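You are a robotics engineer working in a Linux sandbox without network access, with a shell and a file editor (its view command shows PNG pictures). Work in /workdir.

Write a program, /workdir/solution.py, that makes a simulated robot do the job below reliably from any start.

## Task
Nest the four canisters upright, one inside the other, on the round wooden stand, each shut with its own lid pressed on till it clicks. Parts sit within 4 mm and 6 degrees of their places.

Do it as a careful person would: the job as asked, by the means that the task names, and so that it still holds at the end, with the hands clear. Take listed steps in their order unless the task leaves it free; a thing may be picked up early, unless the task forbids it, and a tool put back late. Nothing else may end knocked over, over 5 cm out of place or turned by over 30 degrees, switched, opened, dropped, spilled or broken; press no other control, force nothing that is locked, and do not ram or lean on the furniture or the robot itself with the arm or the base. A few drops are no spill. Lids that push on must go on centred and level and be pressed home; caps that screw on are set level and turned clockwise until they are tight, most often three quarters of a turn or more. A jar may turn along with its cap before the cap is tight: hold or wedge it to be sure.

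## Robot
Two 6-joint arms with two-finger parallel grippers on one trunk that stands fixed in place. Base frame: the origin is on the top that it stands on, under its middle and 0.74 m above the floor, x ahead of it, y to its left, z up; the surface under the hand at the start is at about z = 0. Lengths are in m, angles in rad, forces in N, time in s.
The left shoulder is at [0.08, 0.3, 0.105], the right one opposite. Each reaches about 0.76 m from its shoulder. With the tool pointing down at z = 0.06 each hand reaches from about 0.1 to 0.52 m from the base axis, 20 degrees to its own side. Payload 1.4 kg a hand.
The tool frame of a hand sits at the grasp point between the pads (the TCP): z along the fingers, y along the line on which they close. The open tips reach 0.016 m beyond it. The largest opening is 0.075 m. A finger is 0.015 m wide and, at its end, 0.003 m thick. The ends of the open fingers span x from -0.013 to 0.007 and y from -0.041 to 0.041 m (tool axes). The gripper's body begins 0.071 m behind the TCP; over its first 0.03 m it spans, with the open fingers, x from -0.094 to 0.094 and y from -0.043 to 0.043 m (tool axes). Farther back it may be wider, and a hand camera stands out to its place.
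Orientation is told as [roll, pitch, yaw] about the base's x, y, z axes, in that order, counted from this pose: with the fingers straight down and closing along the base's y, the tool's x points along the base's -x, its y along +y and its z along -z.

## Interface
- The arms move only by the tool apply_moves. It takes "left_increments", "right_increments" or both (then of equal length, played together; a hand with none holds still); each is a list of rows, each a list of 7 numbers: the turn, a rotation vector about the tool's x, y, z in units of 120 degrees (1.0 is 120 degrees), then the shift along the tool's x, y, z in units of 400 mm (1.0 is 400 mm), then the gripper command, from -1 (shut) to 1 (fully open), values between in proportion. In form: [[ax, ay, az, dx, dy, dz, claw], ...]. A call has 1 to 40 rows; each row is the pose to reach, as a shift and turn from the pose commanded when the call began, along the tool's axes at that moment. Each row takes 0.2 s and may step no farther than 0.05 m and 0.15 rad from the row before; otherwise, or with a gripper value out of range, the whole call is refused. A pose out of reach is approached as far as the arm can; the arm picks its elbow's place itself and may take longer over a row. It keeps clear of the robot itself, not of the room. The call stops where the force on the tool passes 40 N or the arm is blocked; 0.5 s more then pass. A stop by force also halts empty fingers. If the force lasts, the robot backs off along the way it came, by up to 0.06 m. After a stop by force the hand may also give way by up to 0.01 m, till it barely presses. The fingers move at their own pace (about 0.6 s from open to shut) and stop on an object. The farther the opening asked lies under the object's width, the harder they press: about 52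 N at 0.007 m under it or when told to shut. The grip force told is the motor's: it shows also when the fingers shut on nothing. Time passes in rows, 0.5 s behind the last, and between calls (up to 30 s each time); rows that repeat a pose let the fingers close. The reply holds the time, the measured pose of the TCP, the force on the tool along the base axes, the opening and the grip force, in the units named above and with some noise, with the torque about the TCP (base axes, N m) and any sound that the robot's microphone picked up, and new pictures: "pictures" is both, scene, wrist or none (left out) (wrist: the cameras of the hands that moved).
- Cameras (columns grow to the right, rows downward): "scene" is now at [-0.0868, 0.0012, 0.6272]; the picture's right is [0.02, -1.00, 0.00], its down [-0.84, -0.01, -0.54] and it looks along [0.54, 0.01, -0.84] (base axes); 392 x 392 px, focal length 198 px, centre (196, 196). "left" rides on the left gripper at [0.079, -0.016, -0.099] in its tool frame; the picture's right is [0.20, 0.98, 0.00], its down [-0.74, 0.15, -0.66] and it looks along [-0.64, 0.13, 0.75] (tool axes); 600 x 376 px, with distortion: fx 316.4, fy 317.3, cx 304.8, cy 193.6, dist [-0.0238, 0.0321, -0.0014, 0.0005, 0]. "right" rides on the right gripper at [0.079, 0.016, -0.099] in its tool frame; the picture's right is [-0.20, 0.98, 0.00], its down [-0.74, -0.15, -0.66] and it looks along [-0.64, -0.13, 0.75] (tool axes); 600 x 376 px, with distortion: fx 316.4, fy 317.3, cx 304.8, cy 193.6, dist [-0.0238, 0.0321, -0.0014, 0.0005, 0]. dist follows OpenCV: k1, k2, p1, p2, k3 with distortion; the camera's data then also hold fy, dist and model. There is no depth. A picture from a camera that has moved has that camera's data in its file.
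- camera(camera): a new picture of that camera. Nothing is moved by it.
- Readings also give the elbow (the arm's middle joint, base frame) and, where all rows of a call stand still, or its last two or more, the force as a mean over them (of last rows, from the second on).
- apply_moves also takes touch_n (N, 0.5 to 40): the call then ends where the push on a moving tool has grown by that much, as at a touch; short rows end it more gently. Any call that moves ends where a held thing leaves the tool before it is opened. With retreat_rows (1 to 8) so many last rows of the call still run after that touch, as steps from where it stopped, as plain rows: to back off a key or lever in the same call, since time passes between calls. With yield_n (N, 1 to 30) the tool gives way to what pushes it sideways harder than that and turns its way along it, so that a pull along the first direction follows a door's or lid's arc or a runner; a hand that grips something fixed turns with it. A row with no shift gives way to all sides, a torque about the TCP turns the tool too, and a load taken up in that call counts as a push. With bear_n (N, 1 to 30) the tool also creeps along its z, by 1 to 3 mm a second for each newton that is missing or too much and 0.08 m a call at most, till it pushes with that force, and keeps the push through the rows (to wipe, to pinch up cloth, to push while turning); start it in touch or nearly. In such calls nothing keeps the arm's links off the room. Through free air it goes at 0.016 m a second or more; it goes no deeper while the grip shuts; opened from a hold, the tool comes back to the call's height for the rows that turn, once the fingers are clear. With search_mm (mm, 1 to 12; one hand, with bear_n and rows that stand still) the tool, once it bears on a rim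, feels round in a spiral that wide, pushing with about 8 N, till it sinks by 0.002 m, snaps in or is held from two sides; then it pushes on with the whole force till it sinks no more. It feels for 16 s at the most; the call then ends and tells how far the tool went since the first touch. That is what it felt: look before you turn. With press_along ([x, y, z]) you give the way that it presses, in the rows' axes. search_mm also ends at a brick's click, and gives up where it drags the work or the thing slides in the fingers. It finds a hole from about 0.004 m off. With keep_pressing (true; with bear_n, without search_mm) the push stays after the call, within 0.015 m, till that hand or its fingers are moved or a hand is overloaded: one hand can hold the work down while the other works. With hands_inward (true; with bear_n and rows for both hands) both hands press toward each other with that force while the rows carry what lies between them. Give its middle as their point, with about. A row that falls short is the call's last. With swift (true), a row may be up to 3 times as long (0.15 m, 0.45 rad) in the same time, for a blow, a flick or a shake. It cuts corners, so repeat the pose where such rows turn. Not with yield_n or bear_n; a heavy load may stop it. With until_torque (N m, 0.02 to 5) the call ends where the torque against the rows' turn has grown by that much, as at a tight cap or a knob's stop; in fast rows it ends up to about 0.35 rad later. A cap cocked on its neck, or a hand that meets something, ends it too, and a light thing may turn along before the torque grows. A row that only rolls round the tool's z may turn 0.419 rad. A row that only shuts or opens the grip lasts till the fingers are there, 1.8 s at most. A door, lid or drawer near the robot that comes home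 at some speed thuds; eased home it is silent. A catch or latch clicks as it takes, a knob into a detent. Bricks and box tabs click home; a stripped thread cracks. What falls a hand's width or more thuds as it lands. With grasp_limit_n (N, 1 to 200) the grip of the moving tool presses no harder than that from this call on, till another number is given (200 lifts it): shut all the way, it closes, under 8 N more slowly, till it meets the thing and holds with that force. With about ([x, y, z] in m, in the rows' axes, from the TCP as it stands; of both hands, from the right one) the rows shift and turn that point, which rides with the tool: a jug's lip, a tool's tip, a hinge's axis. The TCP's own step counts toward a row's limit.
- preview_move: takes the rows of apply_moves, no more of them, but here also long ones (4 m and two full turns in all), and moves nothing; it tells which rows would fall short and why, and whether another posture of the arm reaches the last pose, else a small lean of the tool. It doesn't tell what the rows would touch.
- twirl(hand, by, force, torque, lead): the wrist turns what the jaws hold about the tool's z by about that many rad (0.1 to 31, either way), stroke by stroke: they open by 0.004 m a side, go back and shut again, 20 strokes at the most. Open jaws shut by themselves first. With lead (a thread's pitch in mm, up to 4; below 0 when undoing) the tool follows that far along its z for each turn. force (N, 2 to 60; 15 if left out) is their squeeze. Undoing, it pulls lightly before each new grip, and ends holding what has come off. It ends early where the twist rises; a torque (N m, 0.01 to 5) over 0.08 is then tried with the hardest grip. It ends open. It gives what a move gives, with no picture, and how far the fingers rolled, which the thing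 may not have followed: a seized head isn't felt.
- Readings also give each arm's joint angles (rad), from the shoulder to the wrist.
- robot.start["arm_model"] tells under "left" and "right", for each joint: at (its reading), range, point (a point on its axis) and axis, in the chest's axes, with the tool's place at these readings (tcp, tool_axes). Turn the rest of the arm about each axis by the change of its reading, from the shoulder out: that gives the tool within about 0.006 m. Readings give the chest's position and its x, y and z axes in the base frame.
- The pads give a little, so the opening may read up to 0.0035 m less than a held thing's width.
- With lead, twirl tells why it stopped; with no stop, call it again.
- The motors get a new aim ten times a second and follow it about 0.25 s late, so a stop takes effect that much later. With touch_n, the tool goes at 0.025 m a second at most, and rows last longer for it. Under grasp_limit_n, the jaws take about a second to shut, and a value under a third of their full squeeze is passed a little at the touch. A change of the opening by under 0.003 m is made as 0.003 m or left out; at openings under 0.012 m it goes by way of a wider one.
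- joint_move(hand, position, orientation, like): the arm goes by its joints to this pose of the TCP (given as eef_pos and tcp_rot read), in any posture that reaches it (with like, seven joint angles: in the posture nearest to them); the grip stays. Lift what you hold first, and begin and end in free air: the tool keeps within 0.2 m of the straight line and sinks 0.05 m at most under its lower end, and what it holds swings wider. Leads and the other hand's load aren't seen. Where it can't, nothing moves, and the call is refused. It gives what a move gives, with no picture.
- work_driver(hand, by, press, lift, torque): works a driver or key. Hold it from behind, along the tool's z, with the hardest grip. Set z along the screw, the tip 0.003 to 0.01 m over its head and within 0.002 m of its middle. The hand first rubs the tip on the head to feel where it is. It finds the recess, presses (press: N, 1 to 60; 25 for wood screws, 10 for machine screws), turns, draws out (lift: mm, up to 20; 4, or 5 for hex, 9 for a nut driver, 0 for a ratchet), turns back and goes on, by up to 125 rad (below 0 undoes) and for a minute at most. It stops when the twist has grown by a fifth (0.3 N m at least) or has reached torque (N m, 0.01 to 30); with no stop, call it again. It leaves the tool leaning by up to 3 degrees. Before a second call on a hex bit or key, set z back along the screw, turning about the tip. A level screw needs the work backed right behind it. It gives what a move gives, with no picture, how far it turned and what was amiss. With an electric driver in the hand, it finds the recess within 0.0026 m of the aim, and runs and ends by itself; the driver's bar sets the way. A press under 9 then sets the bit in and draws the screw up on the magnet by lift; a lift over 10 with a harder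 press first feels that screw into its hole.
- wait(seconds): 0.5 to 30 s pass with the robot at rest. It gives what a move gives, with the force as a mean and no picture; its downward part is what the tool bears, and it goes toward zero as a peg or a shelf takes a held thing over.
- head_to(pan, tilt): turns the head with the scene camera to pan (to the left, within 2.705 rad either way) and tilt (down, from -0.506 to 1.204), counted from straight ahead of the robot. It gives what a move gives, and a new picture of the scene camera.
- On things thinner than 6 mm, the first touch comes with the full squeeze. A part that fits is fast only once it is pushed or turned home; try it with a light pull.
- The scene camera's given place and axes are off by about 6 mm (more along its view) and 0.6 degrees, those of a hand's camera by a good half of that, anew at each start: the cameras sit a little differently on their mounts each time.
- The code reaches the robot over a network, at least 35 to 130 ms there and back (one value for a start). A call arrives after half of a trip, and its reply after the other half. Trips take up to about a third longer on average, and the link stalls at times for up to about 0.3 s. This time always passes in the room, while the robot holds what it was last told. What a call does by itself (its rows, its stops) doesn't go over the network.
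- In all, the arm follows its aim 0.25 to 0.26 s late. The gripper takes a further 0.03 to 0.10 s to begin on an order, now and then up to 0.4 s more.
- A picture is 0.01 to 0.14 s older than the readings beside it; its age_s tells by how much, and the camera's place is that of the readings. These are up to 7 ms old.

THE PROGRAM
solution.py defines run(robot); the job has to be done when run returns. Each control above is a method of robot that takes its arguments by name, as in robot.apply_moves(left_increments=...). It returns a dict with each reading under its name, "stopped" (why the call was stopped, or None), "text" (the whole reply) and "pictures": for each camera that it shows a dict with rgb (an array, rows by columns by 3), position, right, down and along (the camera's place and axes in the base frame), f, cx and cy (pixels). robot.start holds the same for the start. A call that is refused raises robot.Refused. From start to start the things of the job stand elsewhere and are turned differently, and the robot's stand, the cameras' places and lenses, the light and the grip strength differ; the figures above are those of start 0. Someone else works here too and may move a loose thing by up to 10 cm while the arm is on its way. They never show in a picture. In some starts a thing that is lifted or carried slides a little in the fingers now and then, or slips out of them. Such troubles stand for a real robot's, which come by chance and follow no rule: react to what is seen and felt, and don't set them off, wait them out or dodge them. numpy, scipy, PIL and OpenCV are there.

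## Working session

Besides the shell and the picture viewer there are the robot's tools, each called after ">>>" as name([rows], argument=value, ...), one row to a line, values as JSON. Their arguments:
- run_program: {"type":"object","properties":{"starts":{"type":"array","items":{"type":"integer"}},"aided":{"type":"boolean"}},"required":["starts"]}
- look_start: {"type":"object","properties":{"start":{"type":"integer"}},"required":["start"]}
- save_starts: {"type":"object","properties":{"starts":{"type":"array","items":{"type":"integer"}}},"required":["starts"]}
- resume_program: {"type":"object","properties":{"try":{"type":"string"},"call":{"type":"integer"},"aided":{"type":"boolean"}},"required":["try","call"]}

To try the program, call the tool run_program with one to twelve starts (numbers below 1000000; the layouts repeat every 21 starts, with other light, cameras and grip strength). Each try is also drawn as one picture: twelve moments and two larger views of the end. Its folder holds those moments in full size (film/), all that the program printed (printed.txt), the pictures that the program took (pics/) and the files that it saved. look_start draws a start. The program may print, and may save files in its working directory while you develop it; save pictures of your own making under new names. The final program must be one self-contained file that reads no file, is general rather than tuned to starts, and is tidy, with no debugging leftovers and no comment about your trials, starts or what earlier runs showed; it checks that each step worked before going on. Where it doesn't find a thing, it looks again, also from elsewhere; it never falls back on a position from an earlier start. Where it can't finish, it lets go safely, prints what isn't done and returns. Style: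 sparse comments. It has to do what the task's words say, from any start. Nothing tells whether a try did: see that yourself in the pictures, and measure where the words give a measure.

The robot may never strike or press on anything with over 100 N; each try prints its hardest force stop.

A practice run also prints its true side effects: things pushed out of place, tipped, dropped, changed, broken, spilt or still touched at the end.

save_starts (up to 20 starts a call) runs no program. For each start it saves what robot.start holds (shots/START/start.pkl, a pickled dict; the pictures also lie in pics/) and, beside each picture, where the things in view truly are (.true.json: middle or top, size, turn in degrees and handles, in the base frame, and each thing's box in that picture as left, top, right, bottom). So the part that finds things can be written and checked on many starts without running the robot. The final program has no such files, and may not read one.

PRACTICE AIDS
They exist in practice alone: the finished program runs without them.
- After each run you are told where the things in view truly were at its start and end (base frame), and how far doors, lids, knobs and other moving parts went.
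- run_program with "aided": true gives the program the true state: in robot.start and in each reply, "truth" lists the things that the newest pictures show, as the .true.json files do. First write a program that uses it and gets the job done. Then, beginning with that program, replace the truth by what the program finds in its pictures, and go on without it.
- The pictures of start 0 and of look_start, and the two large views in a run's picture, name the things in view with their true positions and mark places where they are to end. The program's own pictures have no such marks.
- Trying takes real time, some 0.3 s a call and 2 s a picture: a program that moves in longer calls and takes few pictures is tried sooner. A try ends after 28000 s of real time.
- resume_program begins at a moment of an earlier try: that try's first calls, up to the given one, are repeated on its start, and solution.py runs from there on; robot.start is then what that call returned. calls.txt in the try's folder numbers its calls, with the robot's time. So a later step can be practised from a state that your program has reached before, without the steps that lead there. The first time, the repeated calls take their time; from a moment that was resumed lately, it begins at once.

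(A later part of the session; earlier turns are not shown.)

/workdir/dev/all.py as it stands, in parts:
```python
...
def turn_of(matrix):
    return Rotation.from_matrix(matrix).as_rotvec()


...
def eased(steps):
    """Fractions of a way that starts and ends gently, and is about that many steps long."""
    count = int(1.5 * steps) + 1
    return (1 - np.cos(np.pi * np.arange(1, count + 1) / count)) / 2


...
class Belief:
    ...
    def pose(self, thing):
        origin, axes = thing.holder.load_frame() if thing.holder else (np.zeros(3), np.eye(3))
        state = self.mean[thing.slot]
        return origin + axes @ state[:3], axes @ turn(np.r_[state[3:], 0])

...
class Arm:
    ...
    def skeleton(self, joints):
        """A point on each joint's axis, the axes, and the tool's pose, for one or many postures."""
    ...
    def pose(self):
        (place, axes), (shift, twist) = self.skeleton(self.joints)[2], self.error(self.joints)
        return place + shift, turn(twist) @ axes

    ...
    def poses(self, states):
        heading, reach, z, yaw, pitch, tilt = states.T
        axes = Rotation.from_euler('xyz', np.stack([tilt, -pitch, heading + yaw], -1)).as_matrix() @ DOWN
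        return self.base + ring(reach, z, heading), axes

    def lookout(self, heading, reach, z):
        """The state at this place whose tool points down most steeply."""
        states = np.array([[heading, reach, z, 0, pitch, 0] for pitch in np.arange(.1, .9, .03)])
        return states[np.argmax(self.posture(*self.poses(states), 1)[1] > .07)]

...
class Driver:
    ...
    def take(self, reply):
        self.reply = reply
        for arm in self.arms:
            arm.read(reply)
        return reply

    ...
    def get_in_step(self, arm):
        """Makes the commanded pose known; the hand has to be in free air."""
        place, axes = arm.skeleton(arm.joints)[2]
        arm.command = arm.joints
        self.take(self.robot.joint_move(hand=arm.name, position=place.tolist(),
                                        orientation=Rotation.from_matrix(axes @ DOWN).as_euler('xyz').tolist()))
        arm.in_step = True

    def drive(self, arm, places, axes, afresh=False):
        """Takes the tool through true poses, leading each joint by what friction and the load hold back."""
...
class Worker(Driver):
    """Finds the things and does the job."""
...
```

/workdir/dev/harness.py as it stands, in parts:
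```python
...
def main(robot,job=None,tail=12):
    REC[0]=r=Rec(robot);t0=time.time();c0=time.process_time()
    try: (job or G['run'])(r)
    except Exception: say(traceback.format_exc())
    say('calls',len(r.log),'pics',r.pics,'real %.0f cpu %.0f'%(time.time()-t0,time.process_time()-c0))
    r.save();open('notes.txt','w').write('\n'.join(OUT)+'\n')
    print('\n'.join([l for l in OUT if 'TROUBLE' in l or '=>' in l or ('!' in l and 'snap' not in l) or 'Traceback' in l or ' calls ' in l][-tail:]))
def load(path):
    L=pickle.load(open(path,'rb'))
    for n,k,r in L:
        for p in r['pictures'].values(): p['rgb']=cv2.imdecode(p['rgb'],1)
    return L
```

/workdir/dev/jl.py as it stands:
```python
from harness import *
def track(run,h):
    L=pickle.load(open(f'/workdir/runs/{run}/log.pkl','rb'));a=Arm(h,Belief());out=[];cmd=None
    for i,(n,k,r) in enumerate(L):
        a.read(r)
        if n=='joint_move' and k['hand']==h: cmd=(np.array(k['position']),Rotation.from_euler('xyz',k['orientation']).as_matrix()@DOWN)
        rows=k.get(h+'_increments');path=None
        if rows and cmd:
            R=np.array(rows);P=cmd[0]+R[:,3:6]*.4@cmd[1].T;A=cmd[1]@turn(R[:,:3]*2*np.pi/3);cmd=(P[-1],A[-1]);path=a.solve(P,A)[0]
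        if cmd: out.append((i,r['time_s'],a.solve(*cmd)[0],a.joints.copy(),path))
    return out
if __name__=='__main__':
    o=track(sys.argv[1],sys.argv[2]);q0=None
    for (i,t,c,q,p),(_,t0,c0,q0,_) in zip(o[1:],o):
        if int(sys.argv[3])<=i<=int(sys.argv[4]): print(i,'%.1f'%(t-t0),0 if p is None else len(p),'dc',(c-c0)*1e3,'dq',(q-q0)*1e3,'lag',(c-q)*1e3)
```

```bash
cd /workdir; sed -n 70,125p dev/src/p4.py; cat runs/010_start7/notes.txt | tail -60; python dev/jl.py 010_start7 left 60 130 | tail -70
```

```text
        legs = self.planner.route(arm, state, goal, arm.opening, arm.load and arm.hold())
        if not legs:
            raise Trouble('no free way')
        states = []
        for via, length, clearance in legs:
            step = np.clip(clearance, 10 * MM, 22 * MM if arm.load else 35 * MM)
            states += [*(state + eased(length / step)[:, None] * (via - state)), via]
            state = via
        self.drive(arm, *arm.poses(np.array(states)), afresh=True)
        self.belief.drift(arm)
        arm.parked = False

    def bear_down(self, arm, force):
        """Lets the hand rest where it is and push straight down."""
        return self.send(arm, [arm.joints + arm.give(arm.joints, -force * UP)] * 2)

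    def set_grip(self, arm, opening):
        if opening != arm.grip:
            arm.grip = opening
            self.send(arm, [arm.command])

    def mask_arms(self, view, arms):
        for arm in arms:
            for middle, radius in zip(*arm.links(arm.joints)):
                depth = (middle - view.eye) @ view.axes[:, 2]
                if depth > radius:
                    cv2.circle(view.blind, view.project(middle).round().astype(int).tolist(),
                               int((radius + 15 * MM) * view.picture['f'] / depth), 1, -1)
            place, axes = arm.pose()
            view.cover(view.blind, place + arm.hand(arm.opening)[0] @ axes.T, 4)

    def head_view(self, reply):
        view = View(self.take(reply)['pictures']['scene'])
        self.mask_arms(view, self.arms)
        return view

    def snapshot(self, arm):
        return self.send(arm, [arm.command], pictures='wrist')

    def hand_view(self, arm, reply):
        view = View(self.take(reply)['pictures'][arm.name])
        arm.mask_fingers(view)
        arm.aim(view)
        self.mask_arms(view, [other for other in self.arms if other is not arm])
        return view


class Worker(Driver):
    """Finds the things and does the job."""

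    def __init__(self, robot):
        super().__init__(robot)
        self.things = self.belief.things
        self.main = self.table = None

    # Finding things
149 sweep right
167     see flo+60/82/1.0 sma+58/87/1.0
167     see flo+62/92/0.2 sta+52/62/0.8 med+53/90/0.9 sma+57/91/1.0
167     see flo+59/88/1.6 sta+58/55/0.9 med+56/92/0.4 lar+55/84/0.2
167     see sug+68/91/2.7 sta+58/65/1.1 lar+57/90/0.3 med+55/91/0.9 cof+67/74/1.0
167     see sug+54/86/2.2 sta+63/73/1.1 lar+57/87/0.5 cof+73/87/2.6
167     see lar+58/91/1.1 cof+57/82/1.1
167     see sta+58/82/1.0 lar+56/90/0.9 med+51/86/1.1
167     see med+60/94/0.8 sma+55/86/1.0
167     see tea+54/80/0.7 med+62/91/1.8 sma+56/88/1.0
167 search [9]
167     found []
167 Traceback (most recent call last):
  File "/workdir/dev/all.py", line 1336, in work
    self.advance(*self.undone()[0])
    ~~~~~~~~~~~~^^^^^^^^^^^^^^^^^^^
  File "/workdir/dev/harness.py", line 41, in g
    try: o=f(self,*a,**k)
           ~^^^^^^^^^^^^^
  File "/workdir/dev/all.py", line 1319, in advance
    moved = self.relocate(thing)
  File "/workdir/dev/harness.py", line 41, in g
    try: o=f(self,*a,**k)
           ~^^^^^^^^^^^^^
  File "/workdir/dev/all.py", line 1294, in relocate
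    if any(self.carry(arm, thing, self.planner.spots(thing, self.main, arm, self.table, shunned)) for arm in arms):
       ~~~^^^^^^^^^^^^^^^^^^^^^^^^^^^^^^^^^^^^^^^^^^^^^^^^^^^^^^^^^^^^^^^^^^^^^^^^^^^^^^^^^^^^^^^^^^^^^^^^^^^^^^^^
  File "/workdir/dev/all.py", line 1294, in <genexpr>
    if any(self.carry(arm, thing, self.planner.spots(thing, self.main, arm, self.table, shunned)) for arm in arms):
           ~~~~~~~~~~^^^^^^^^^^^^^^^^^^^^^^^^^^^^^^^^^^^^^^^^^^^^^^^^^^^^^^^^^^^^^^^^^^^^^^^^^^^^
  File "/workdir/dev/all.py", line 1274, in carry
    self.pick(arm, *plan[:2])
    ~~~~~~~~~^^^^^^^^^^^^^^^^
  File "/workdir/dev/harness.py", line 41, in g
    try: o=f(self,*a,**k)
           ~^^^^^^^^^^^^^
  File "/workdir/dev/all.py", line 1179, in pick
    self.look(arm, thing)
    ~~~~~~~~~^^^^^^^^^^^^
  File "/workdir/dev/all.py", line 1077, in look
    raise Trouble(f'the {thing.name} is not where it was')
Trouble: the tiny lid is not where it was

During handling of the above exception, another exception occurred:

Traceback (most recent call last):
  File "/workdir/dev/harness.py", line 79, in main
    try: (job or G['run'])(r)
         ~~~~~~~~~~~~~~~~~^^^
  File "/workdir/dev/all.py", line 1344, in run
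    Worker(robot).work()
    ~~~~~~~~~~~~~~~~~~^^
  File "/workdir/dev/all.py", line 1338, in work
    self.find_all()
    ~~~~~~~~~~~~~^^
  File "/workdir/dev/all.py", line 1133, in find_all
    raise Trouble('cannot find the ' + ', '.join(t.name for t in self.belief.present if not t.confirmed))
Trouble: cannot find the tiny lid

167 calls 168 pics 73 real 306 cpu 37
61 0.8 1 dc [ 2.   7.  -9.  10.2  1.1  4.1] dq [ 2.1  1.9 -8.8 16.9 -0.1  0.2] lag [ 4.4  2.9 -0.7 -0.1  3.4 10.3]
62 0.7 1 dc [ -0.1  -8.    9.  -10.2   1.3   3.9] dq [ 0.8 -0.9  1.5 -0.6  2.2  9.3] lag [ 3.4 -4.2  6.8 -9.7  2.5  4.9]
63 0.8 1 dc [ -6.4  -0.2   2.3  -6.2  -4.4 -11.3] dq [ -2.5  -0.1   5.5 -12.4   0.   -0.6] lag [-0.4 -4.4  3.5 -3.4 -1.9 -5.8]
64 0.9 1 dc [  4.   -0.2 -11.3  13.2  -0.9  -4.8] dq [ 0.2 -3.1  0.3  2.7 -1.9 -8.3] lag [ 3.4 -1.4 -8.1  7.1 -1.  -2.3]
65 0.7 1 dc [ 1.4  8.4 -3.6  3.6  2.9  6.8] dq [ 2.4  1.5  0.2 -1.6  0.8  2.3] lag [  2.4   5.5 -11.8  12.2   1.2   2.2]
66 0.8 1 dc [-5.4  1.5 -3.8  5.2  0.2  1.2] dq [ -1.9   5.1 -21.4  20.4   0.6   2. ] lag [-1.1  1.9  5.8 -3.   0.8  1.4]
67 1.0 1 dc [0. 0. 0. 0. 0. 0.] dq [-1.3  0.2  7.5 -6.7 -0.5 -1.2] lag [ 0.2  1.7 -1.6  3.7  1.2  2.7]
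68 1.7 6 dc [  -0.9   10.7 -178.5  165.8   -0.3   -1. ] dq [  -1.8    1.2 -165.9  162.7    0.4    1.1] lag [  1.1  11.2 -14.2   6.8   0.5   0.6]
69 0.8 1 dc [0. 0. 0. 0. 0. 0.] dq [ 1.   0.3 -1.   0.7  0.   0. ] lag [  0.1  10.8 -13.2   6.1   0.5   0.6]
70 7.3 33 dc [-1876.3 -1106.4   833.    303.9    31.8    40.4] dq [-1872.2 -1088.4   823.    301.5    33.9    38.4] lag [-4.  -7.2 -3.2  8.5 -1.6  2.6]
71 1.7 0 dc [0. 0. 0. 0. 0. 0.] dq [0. 0. 0. 0. 0. 0.] lag [-4.  -7.2 -3.2  8.5 -1.6  2.6]
72 1.8 0 dc [0. 0. 0. 0. 0. 0.] dq [ 0.   0.1 -0.5  0.4  0.   0. ] lag [-4.  -7.3 -2.6  8.1 -1.6  2.6]
73 4.9 17 dc [ 821.6  877.1 -973.   -13.8   -9.1  -28.9] dq [ 815.1  866.8 -976.4   -3.7  -11.4  -23.5] lag [ 2.5  2.9  0.8 -1.9  0.7 -2.8]
74 0.7 1 dc [0. 0. 0. 0. 0. 0.] dq [ 0.   0.4 -1.1  0.7  0.   0. ] lag [ 2.5  2.6  1.9 -2.6  0.7 -2.8]
75 4.1 17 dc [-821.6 -877.1  973.    13.8    9.1   28.9] dq [-819.8 -867.8  972.4    4.4    8.8   20.9] lag [ 0.6 -6.8  2.5  6.7  1.   5.2]
76 1.7 0 dc [0. 0. 0. 0. 0. 0.] dq [ 0.1 -0.1  0.5 -0.3  0.6  2. ] lag [ 0.6 -6.7  2.   7.   0.4  3.3]
77 1.8 0 dc [0. 0. 0. 0. 0. 0.] dq [-0.  -0.4  0.2  0.1 -0.  -0. ] lag [ 0.6 -6.3  1.8  6.9  0.4  3.3]
78 1.9 3 dc [148.8 158.  -90.8  24.1  -7.7  -5.3] dq [149.2 145.4 -77.7  23.4  -1.3   2.6] lag [  0.2   6.2 -11.4   7.6  -6.   -4.7]
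79 0.7 1 dc [0. 0. 0. 0. 0. 0.] dq [-1.3 -1.9  1.7 -2.  -2.1 -1.3] lag [  1.5   8.2 -13.1   9.6  -3.9  -3.4]
80 1.1 1 dc [0. 0. 0. 0. 0. 0.] dq [-0.4  5.1 -1.6  1.5 -0.6 -1.3] lag [  1.8   3.1 -11.4   8.1  -3.3  -2.1]
81 2.0 7 dc [ 361.6 -111.8  143.1  -30.3    1.3   12.9] dq [ 355.3 -102.6  125.4  -18.8   -3.6    8.2] lag [ 8.1 -6.2  6.2 -3.4  1.6  2.6]
82 0.8 1 dc [0. 0. 0. 0. 0. 0.] dq [0. 0. 0. 0. 0. 0.] lag [ 8.1 -6.2  6.2 -3.4  1.6  2.6]
83 2.4 9 dc [539.4  63.6 -46.   26.2  -8.8 -11.9] dq [540.4  52.7 -27.   16.7  -8.2  -7. ] lag [  7.1   4.7 -12.8   6.1   1.1  -2.3]
84 0.7 1 dc [0. 0. 0. 0. 0. 0.] dq [0. 0. 0. 0. 0. 0.] lag [  7.1   4.7 -12.8   6.1   1.1  -2.3]
85 2.4 9 dc [525.8  20.5 -13.2  -3.4 -12.1 -23.3] dq [525.6  23.9 -24.4   3.6  -9.3 -26. ] lag [ 7.2  1.3 -1.6 -0.9 -1.7  0.4]
86 0.8 1 dc [0. 0. 0. 0. 0. 0.] dq [ 0.1 -1.8  1.5 -1.7  0.1  0. ] lag [ 7.2  3.1 -3.   0.8 -1.8  0.4]
87 2.4 9 dc [517.9   6.7  -6.2  -8.3 -14.2 -31. ] dq [518.4  11.1  -7.   -4.7 -17.2 -32.2] lag [ 6.7 -1.3 -2.2 -2.8  1.1  1.6]
88 0.8 1 dc [0. 0. 0. 0. 0. 0.] dq [-0.2  0.3 -0.3 -0.  -0.  -0.2] lag [ 6.9 -1.6 -1.9 -2.8  1.2  1.8]
89 2.4 9 dc [470.8 -15.4  11.1   7.8 -11.7 -28.3] dq [471.2 -15.4  10.5  -0.   -8.8 -29.4] lag [ 6.5 -1.6 -1.3  5.  -1.7  2.9]
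90 0.7 1 dc [0. 0. 0. 0. 0. 0.] dq [0. 0. 0. 0. 0. 0.] lag [ 6.5 -1.6 -1.3  5.  -1.7  2.9]
91 2.4 9 dc [-186.4  490.9 -619.4  -21.8    5.3   22.7] dq [-175.7  475.3 -604.6  -22.8    1.4   23.1] lag [ -4.2  14.  -16.1   6.    2.2   2.5]
92 0.8 1 dc [0. 0. 0. 0. 0. 0.] dq [0. 0. 0. 0. 0. 0.] lag [ -4.2  14.  -16.1   6.    2.2   2.5]
93 2.4 9 dc [-479.9    2.     1.8   -0.6   13.9   17.3] dq [-481.3   10.   -10.4    4.5   11.1   15.9] lag [-2.8  5.9 -3.9  0.9  5.   3.9]
94 0.8 1 dc [0. 0. 0. 0. 0. 0.] dq [0. 0. 0. 0. 0. 0.] lag [-2.8  5.9 -3.9  0.9  5.   3.9]
95 2.4 9 dc [-481.5  -21.4   25.9  -11.3   13.9   15.7] dq [-481.6   -3.9   14.2   -8.9   15.3   16.6] lag [ -2.7 -11.6   7.7  -1.5   3.6   3. ]
96 0.7 1 dc [0. 0. 0. 0. 0. 0.] dq [ 0.2 -0.3  0.   0.3  0.1  0.2] lag [ -3.  -11.2   7.7  -1.8   3.5   2.8]
97 2.4 9 dc [-487.3  -25.5   27.3   -6.6   10.8   10.6] dq [-485.8  -32.8   39.5  -11.1   12.6   10.6] lag [-4.5 -3.9 -4.5  2.8  1.7  2.8]
98 0.8 1 dc [0. 0. 0. 0. 0. 0.] dq [0. 0. 0. 0. 0. 0.] lag [-4.5 -3.9 -4.5  2.8  1.7  2.8]
99 7.0 15 dc [-921.4 -572.6  565.4   25.1   14.3   28.4] dq [-921.6 -567.3  551.3   24.5   15.6   28.1] lag [-4.2 -9.2  9.6  3.3  0.4  3. ]
100 2.4 0 dc [0. 0. 0. 0. 0. 0.] dq [0. 0. 0. 0. 0. 0.] lag [-4.2 -9.2  9.6  3.3  0.4  3. ]
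101 0.8 0 dc [0. 0. 0. 0. 0. 0.] dq [0. 0. 0. 0. 0. 0.] lag [-4.2 -9.2  9.6  3.3  0.4  3. ]
102 2.4 0 dc [0. 0. 0. 0. 0. 0.] dq [-0.5 -0.5  0.8 -0.3 -0.1 -0.5] lag [-3.7 -8.7  8.8  3.6  0.5  3.5]
103 0.7 0 dc [0. 0. 0. 0. 0. 0.] dq [0. 0. 0. 0. 0. 0.] lag [-3.7 -8.7  8.8  3.6  0.5  3.5]
104 2.4 0 dc [0. 0. 0. 0. 0. 0.] dq [-0.5 -0.4  0.3  0.1 -0.1 -0.5] lag [-3.2 -8.4  8.6  3.5  0.7  4. ]
105 0.8 0 dc [0. 0. 0. 0. 0. 0.] dq [0. 0. 0. 0. 0. 0.] lag [-3.2 -8.4  8.6  3.5  0.7  4. ]
106 2.4 0 dc [0. 0. 0. 0. 0. 0.] dq [ 0.  -0.1  0.5 -0.4  0.   0. ] lag [-3.2 -8.2  8.   3.9  0.7  4. ]
107 0.8 0 dc [0. 0. 0. 0. 0. 0.] dq [-0.  -0.4  0.2  0.1 -0.  -0. ] lag [-3.2 -7.9  7.8  3.8  0.7  4. ]
108 2.4 0 dc [0. 0. 0. 0. 0. 0.] dq [-0.5  1.9 -1.6  1.8  0.3  1.4] lag [-2.7 -9.7  9.4  2.   0.4  2.6]
109 0.7 0 dc [0. 0. 0. 0. 0. 0.] dq [0. 0. 0. 0. 0. 0.] lag [-2.7 -9.7  9.4  2.   0.4  2.6]
110 2.2 0 dc [0. 0. 0. 0. 0. 0.] dq [-0.  -0.4  0.2  0.1 -0.  -0. ] lag [-2.7 -9.4  9.1  1.9  0.4  2.6]
111 0.8 0 dc [0. 0. 0. 0. 0. 0.] dq [0. 0. 0. 0. 0. 0.] lag [-2.7 -9.4  9.1  1.9  0.4  2.6]
112 2.4 0 dc [0. 0. 0. 0. 0. 0.] dq [-0.5 -0.   0.  -0.  -0.1 -0.5] lag [-2.2 -9.4  9.1  2.   0.5  3. ]
113 0.8 0 dc [0. 0. 0. 0. 0. 0.] dq [ 0.  -0.1  0.5 -0.4  0.   0. ] lag [-2.2 -9.2  8.6  2.3  0.5  3. ]
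114 2.4 0 dc [0. 0. 0. 0. 0. 0.] dq [-0.  -0.4  0.2  0.1 -0.  -0. ] lag [-2.2 -8.9  8.3  2.2  0.5  3. ]
115 0.7 0 dc [0. 0. 0. 0. 0. 0.] dq [0. 0. 0. 0. 0. 0.] lag [-2.2 -8.9  8.3  2.2  0.5  3. ]
116 2.4 0 dc [0. 0. 0. 0. 0. 0.] dq [-0.5 -0.   0.  -0.  -0.1 -0.5] lag [-1.7 -8.9  8.3  2.3  0.7  3.5]
117 0.8 0 dc [0. 0. 0. 0. 0. 0.] dq [ 0.5 -0.6  1.3 -0.6  0.1  0.5] lag [-2.2 -8.2  7.   2.9  0.5  3. ]
118 8.0 0 dc [0. 0. 0. 0. 0. 0.] dq [-0.5 -0.4  0.2  0.1 -0.1 -0.5] lag [-1.7 -7.9  6.8  2.8  0.7  3.5]
119 4.8 21 dc [1378.9  207.1 -111.5   18.7  -23.3  -25.1] dq [1372.3  188.7  -91.    16.   -17.2  -20.3] lag [  4.9  10.5 -13.7   5.5  -5.4  -1.2]
120 0.8 1 dc [0. 0. 0. 0. 0. 0.] dq [ 0.1  0.5 -0.8  0.3 -0.2 -0.9] lag [  4.8  10.1 -12.9   5.2  -5.2  -0.3]
121 4.9 21 dc [-1376.5  -208.5   114.2   -25.8    22.6    27.3] dq [-1364.8  -191.4    99.    -20.5    22.9    32.3] lag [-6.9 -7.   2.3 -0.1 -5.5 -5.3]
122 1.8 0 dc [0. 0. 0. 0. 0. 0.] dq [0. 0. 0. 0. 0. 0.] lag [-6.9 -7.   2.3 -0.1 -5.5 -5.3]
123 1.7 0 dc [0. 0. 0. 0. 0. 0.] dq [ 0.  -0.1  0.5 -0.4  0.   0. ] lag [-6.9 -6.8  1.8  0.3 -5.5 -5.3]
124 4.6 16 dc [ 839.5  822.6 -883.8   -9.2   -9.7  -34. ] dq [ 828.6  807.1 -880.6  -10.5  -14.4  -38.8] lag [ 3.9  8.7 -1.4  1.6 -0.8 -0.5]
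125 0.8 1 dc [0. 0. 0. 0. 0. 0.] dq [0. 0. 0. 0. 0. 0.] lag [ 3.9  8.7 -1.4  1.6 -0.8 -0.5]
126 3.9 16 dc [-839.5 -822.6  883.8   16.2   11.7   36. ] dq [-835.7 -801.7  874.4    6.9   10.6   32. ] lag [  0.1 -12.2   8.   10.9   0.3   3.5]
127 1.7 0 dc [0. 0. 0. 0. 0. 0.] dq [-0.2 -3.   3.6  1.4 -0.2 -0.2] lag [ 0.3 -9.1  4.5  9.5  0.5  3.7]
128 1.7 0 dc [0. 0. 0. 0. 0. 0.] dq [-0.  -0.5  0.8 -0.3 -0.  -0. ] lag [ 0.3 -8.6  3.7  9.7  0.5  3.7]
129 4.7 16 dc [ 797.1  825.  -889.1  -14.1  -11.1  -35.6] dq [ 793.2  800.9 -864.7  -17.8   -9.5  -34.4] lag [  4.3  15.5 -20.8  13.4  -1.2   2.4]
130 0.7 1 dc [0. 0. 0. 0. 0. 0.] dq [0. 0. 0. 0. 0. 0.] lag [  4.3  15.5 -20.8  13.4  -1.2   2.4]
```

```bash
cd /workdir; cat > dev/x1.py <<'EOF'
from harness import *
import harness
def both(w,cmds,**o):
    k={}
    for arm,path in zip(w.arms,cmds):
        path=np.array(path)
        (origin, frame), (places, axes) = arm.skeleton(arm.command)[2], arm.skeleton(path)[2]
        k[arm.name+'_increments']=np.c_[turn_of(frame.T @ axes) / (2 * np.pi / 3), (places - origin) @ frame / .4,np.full(len(path), 1.)].tolist()
        arm.command=path[-1]
    return w.take(w.robot.apply_moves(**k,**o))
def prep(robot,reach=.38):
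    w=Worker(robot)
    for arm in w.arms:
        arm.command = arm.joints
        state = arm.state(*arm.pose())
        w.drive(arm, *arm.poses(state + eased(5)[:, None] * (arm.lookout(state[0], reach, .2) - state)))
        w.get_in_step(arm)
    return w
def job(robot):
    w=prep(robot);rng=np.random.default_rng(0);D=[]
    home=[a.joints.copy() for a in w.arms]
    for it in range(150):
        j=it//25
        q0=[a.joints.copy() for a in w.arms];c0=[a.command.copy() for a in w.arms]
        L=q0[0].copy();L[j]+=rng.uniform(0,25e-3)*(-1 if q0[0][j]-home[0][j]>rng.normal()*.02 else 1)
        R=q0[1]+rng.uniform(0,25e-3,6)*np.where(q0[1]-home[1]>rng.normal(size=6)*.02,-1,1)
        both(w,[[L],[R]]);q1=[a.joints.copy() for a in w.arms]
        both(w,[[L],[R]]);q2=[a.joints.copy() for a in w.arms]
        D.append((j,q0,c0,[L,R],q1,q2))
    pickle.dump(D,open('D.pkl','wb'))
EOF
cat > solution.py <<'EOF'
import sys; sys.path.insert(0,'/workdir/dev')
import harness,x1
def run(robot):
    harness.main(robot,x1.job)
EOF
```

```text
(no output)
```

>>> run_program(starts=[0])

```text
start 0: the program ran to its end; ended at 244 s after 304 calls; force stops 0; side effects: none; picture: runs/011_start0/film.png
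truly, at the start (base frame, m): wooden stand middle [0.465, -0.042, 0.011], turned 91.0 degrees; flour canister middle [0.174, -0.15, 0.062], turned -10.0 degrees; sugar canister middle [0.195, 0.091, 0.048], turned -82.0 degrees; coffee canister middle [0.243, 0.283, 0.035], turned 107.0 degrees; tea canister middle [0.487, -0.395, 0.021], turned -108.0 degrees; large canister lid middle [0.485, 0.16, 0.014], turned 0.0 degrees; medium canister lid middle [0.537, -0.239, 0.014], turned -77.0 degrees; small canister lid middle [0.607, -0.439, 0.014], turned 12.0 degrees; tiny canister lid middle [0.458, 0.323, 0.014], turned 73.0 degrees
truly, at the end (base frame, m): wooden stand middle [0.465, -0.042, 0.011], turned 91.0 degrees; flour canister middle [0.174, -0.15, 0.062], turned -10.0 degrees; sugar canister middle [0.195, 0.091, 0.048], turned -82.0 degrees; coffee canister middle [0.243, 0.283, 0.035], turned 107.0 degrees; tea canister middle [0.487, -0.395, 0.021], turned -108.0 degrees; large canister lid middle [0.485, 0.16, 0.014], turned 0.0 degrees; medium canister lid middle [0.537, -0.239, 0.014], turned -77.0 degrees; small canister lid middle [0.607, -0.439, 0.014], turned 12.0 degrees; tiny canister lid middle [0.458, 0.323, 0.014], turned 73.0 degrees
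304 calls 305 pics 0 real 168 cpu 1
```

```bash
cd /workdir; python -c "import matplotlib; print(matplotlib.__version__)"; cat > dev/plot.py <<'EOF'
import numpy as np,cv2
COL=[(200,0,0),(0,0,220),(0,150,0),(0,140,255),(180,0,180),(120,120,0),(0,0,0)]
def panel(series,title='',w=330,h=260,xl=None,yl=None,line=False):
    im=np.full((h,w,3),255,np.uint8)
    X=np.concatenate([np.asarray(s[0],float) for s in series]);Y=np.concatenate([np.asarray(s[1],float) for s in series])
    xl=xl or (X.min()-1e-9,X.max()+1e-9);yl=yl or (Y.min()-1e-9,Y.max()+1e-9)
    fx=lambda x:int(30+(x-xl[0])/(xl[1]-xl[0])*(w-40));fy=lambda y:int(h-20-(y-yl[0])/(yl[1]-yl[0])*(h-40))
    def ticks(l):
        s=10**np.floor(np.log10((l[1]-l[0])/2.5));s*=(1,2,5)[int(np.searchsorted([8,16],(l[1]-l[0])/s))]
        return np.arange(np.ceil(l[0]/s),l[1]/s+1e-6)*s
    for t in ticks(xl): cv2.line(im,(fx(t),20),(fx(t),h-20),(150,)*3 if t==0 else (230,)*3);cv2.putText(im,'%g'%t,(fx(t)-8,h-6),0,.32,(0,0,0))
    for t in ticks(yl): cv2.line(im,(30,fy(t)),(w-10,fy(t)),(150,)*3 if t==0 else (230,)*3);cv2.putText(im,'%g'%t,(2,fy(t)+3),0,.32,(0,0,0))
    for s,c in zip(series,COL*5):
        P=[(fx(x),fy(y)) for x,y in zip(s[0],s[1])]
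        for p in P: cv2.circle(im,p,2,c,-1)
        if line: cv2.polylines(im,[np.array(P,np.int32)],False,c)
    cv2.putText(im,title,(32,13),0,.42,(0,0,0));return im
def sheet(panels,cols,path):
    while len(panels)%cols: panels.append(np.full_like(panels[0],255))
    cv2.imwrite(path,np.vstack([np.hstack(panels[i:i+cols]) for i in range(0,len(panels),cols)]))
EOF
cat > dev/a1.py <<'EOF'
import pickle,numpy as np
from plot import *
D=pickle.load(open('/workdir/runs/011_start0/D.pkl','rb'))
P=[]
for a in (0,1):
  for j in range(6):
    d=[x for x in D if a==1 or x[0]==j]
    ap=np.array([x[3][a][j]-x[1][a][j] for x in d])*1e3
    m1=np.array([x[4][a][j]-x[1][a][j] for x in d])*1e3;m2=np.array([x[5][a][j]-x[1][a][j] for x in d])*1e3
    P.append(panel([(ap,m1),(ap,m2)],'arm %d joint %d: moved vs applied lag'%(a,j),xl=(-26,26),yl=(-30,30)))
sheet(P,3,'/workdir/dev/m0.png')
EOF
cd dev; python a1.py
```

```text
Traceback (most recent call last):
  File "<string>", line 1, in <module>
    import matplotlib; print(matplotlib.__version__)
    ^^^^^^^^^^^^^^^^^
ModuleNotFoundError: No module named 'matplotlib'
```

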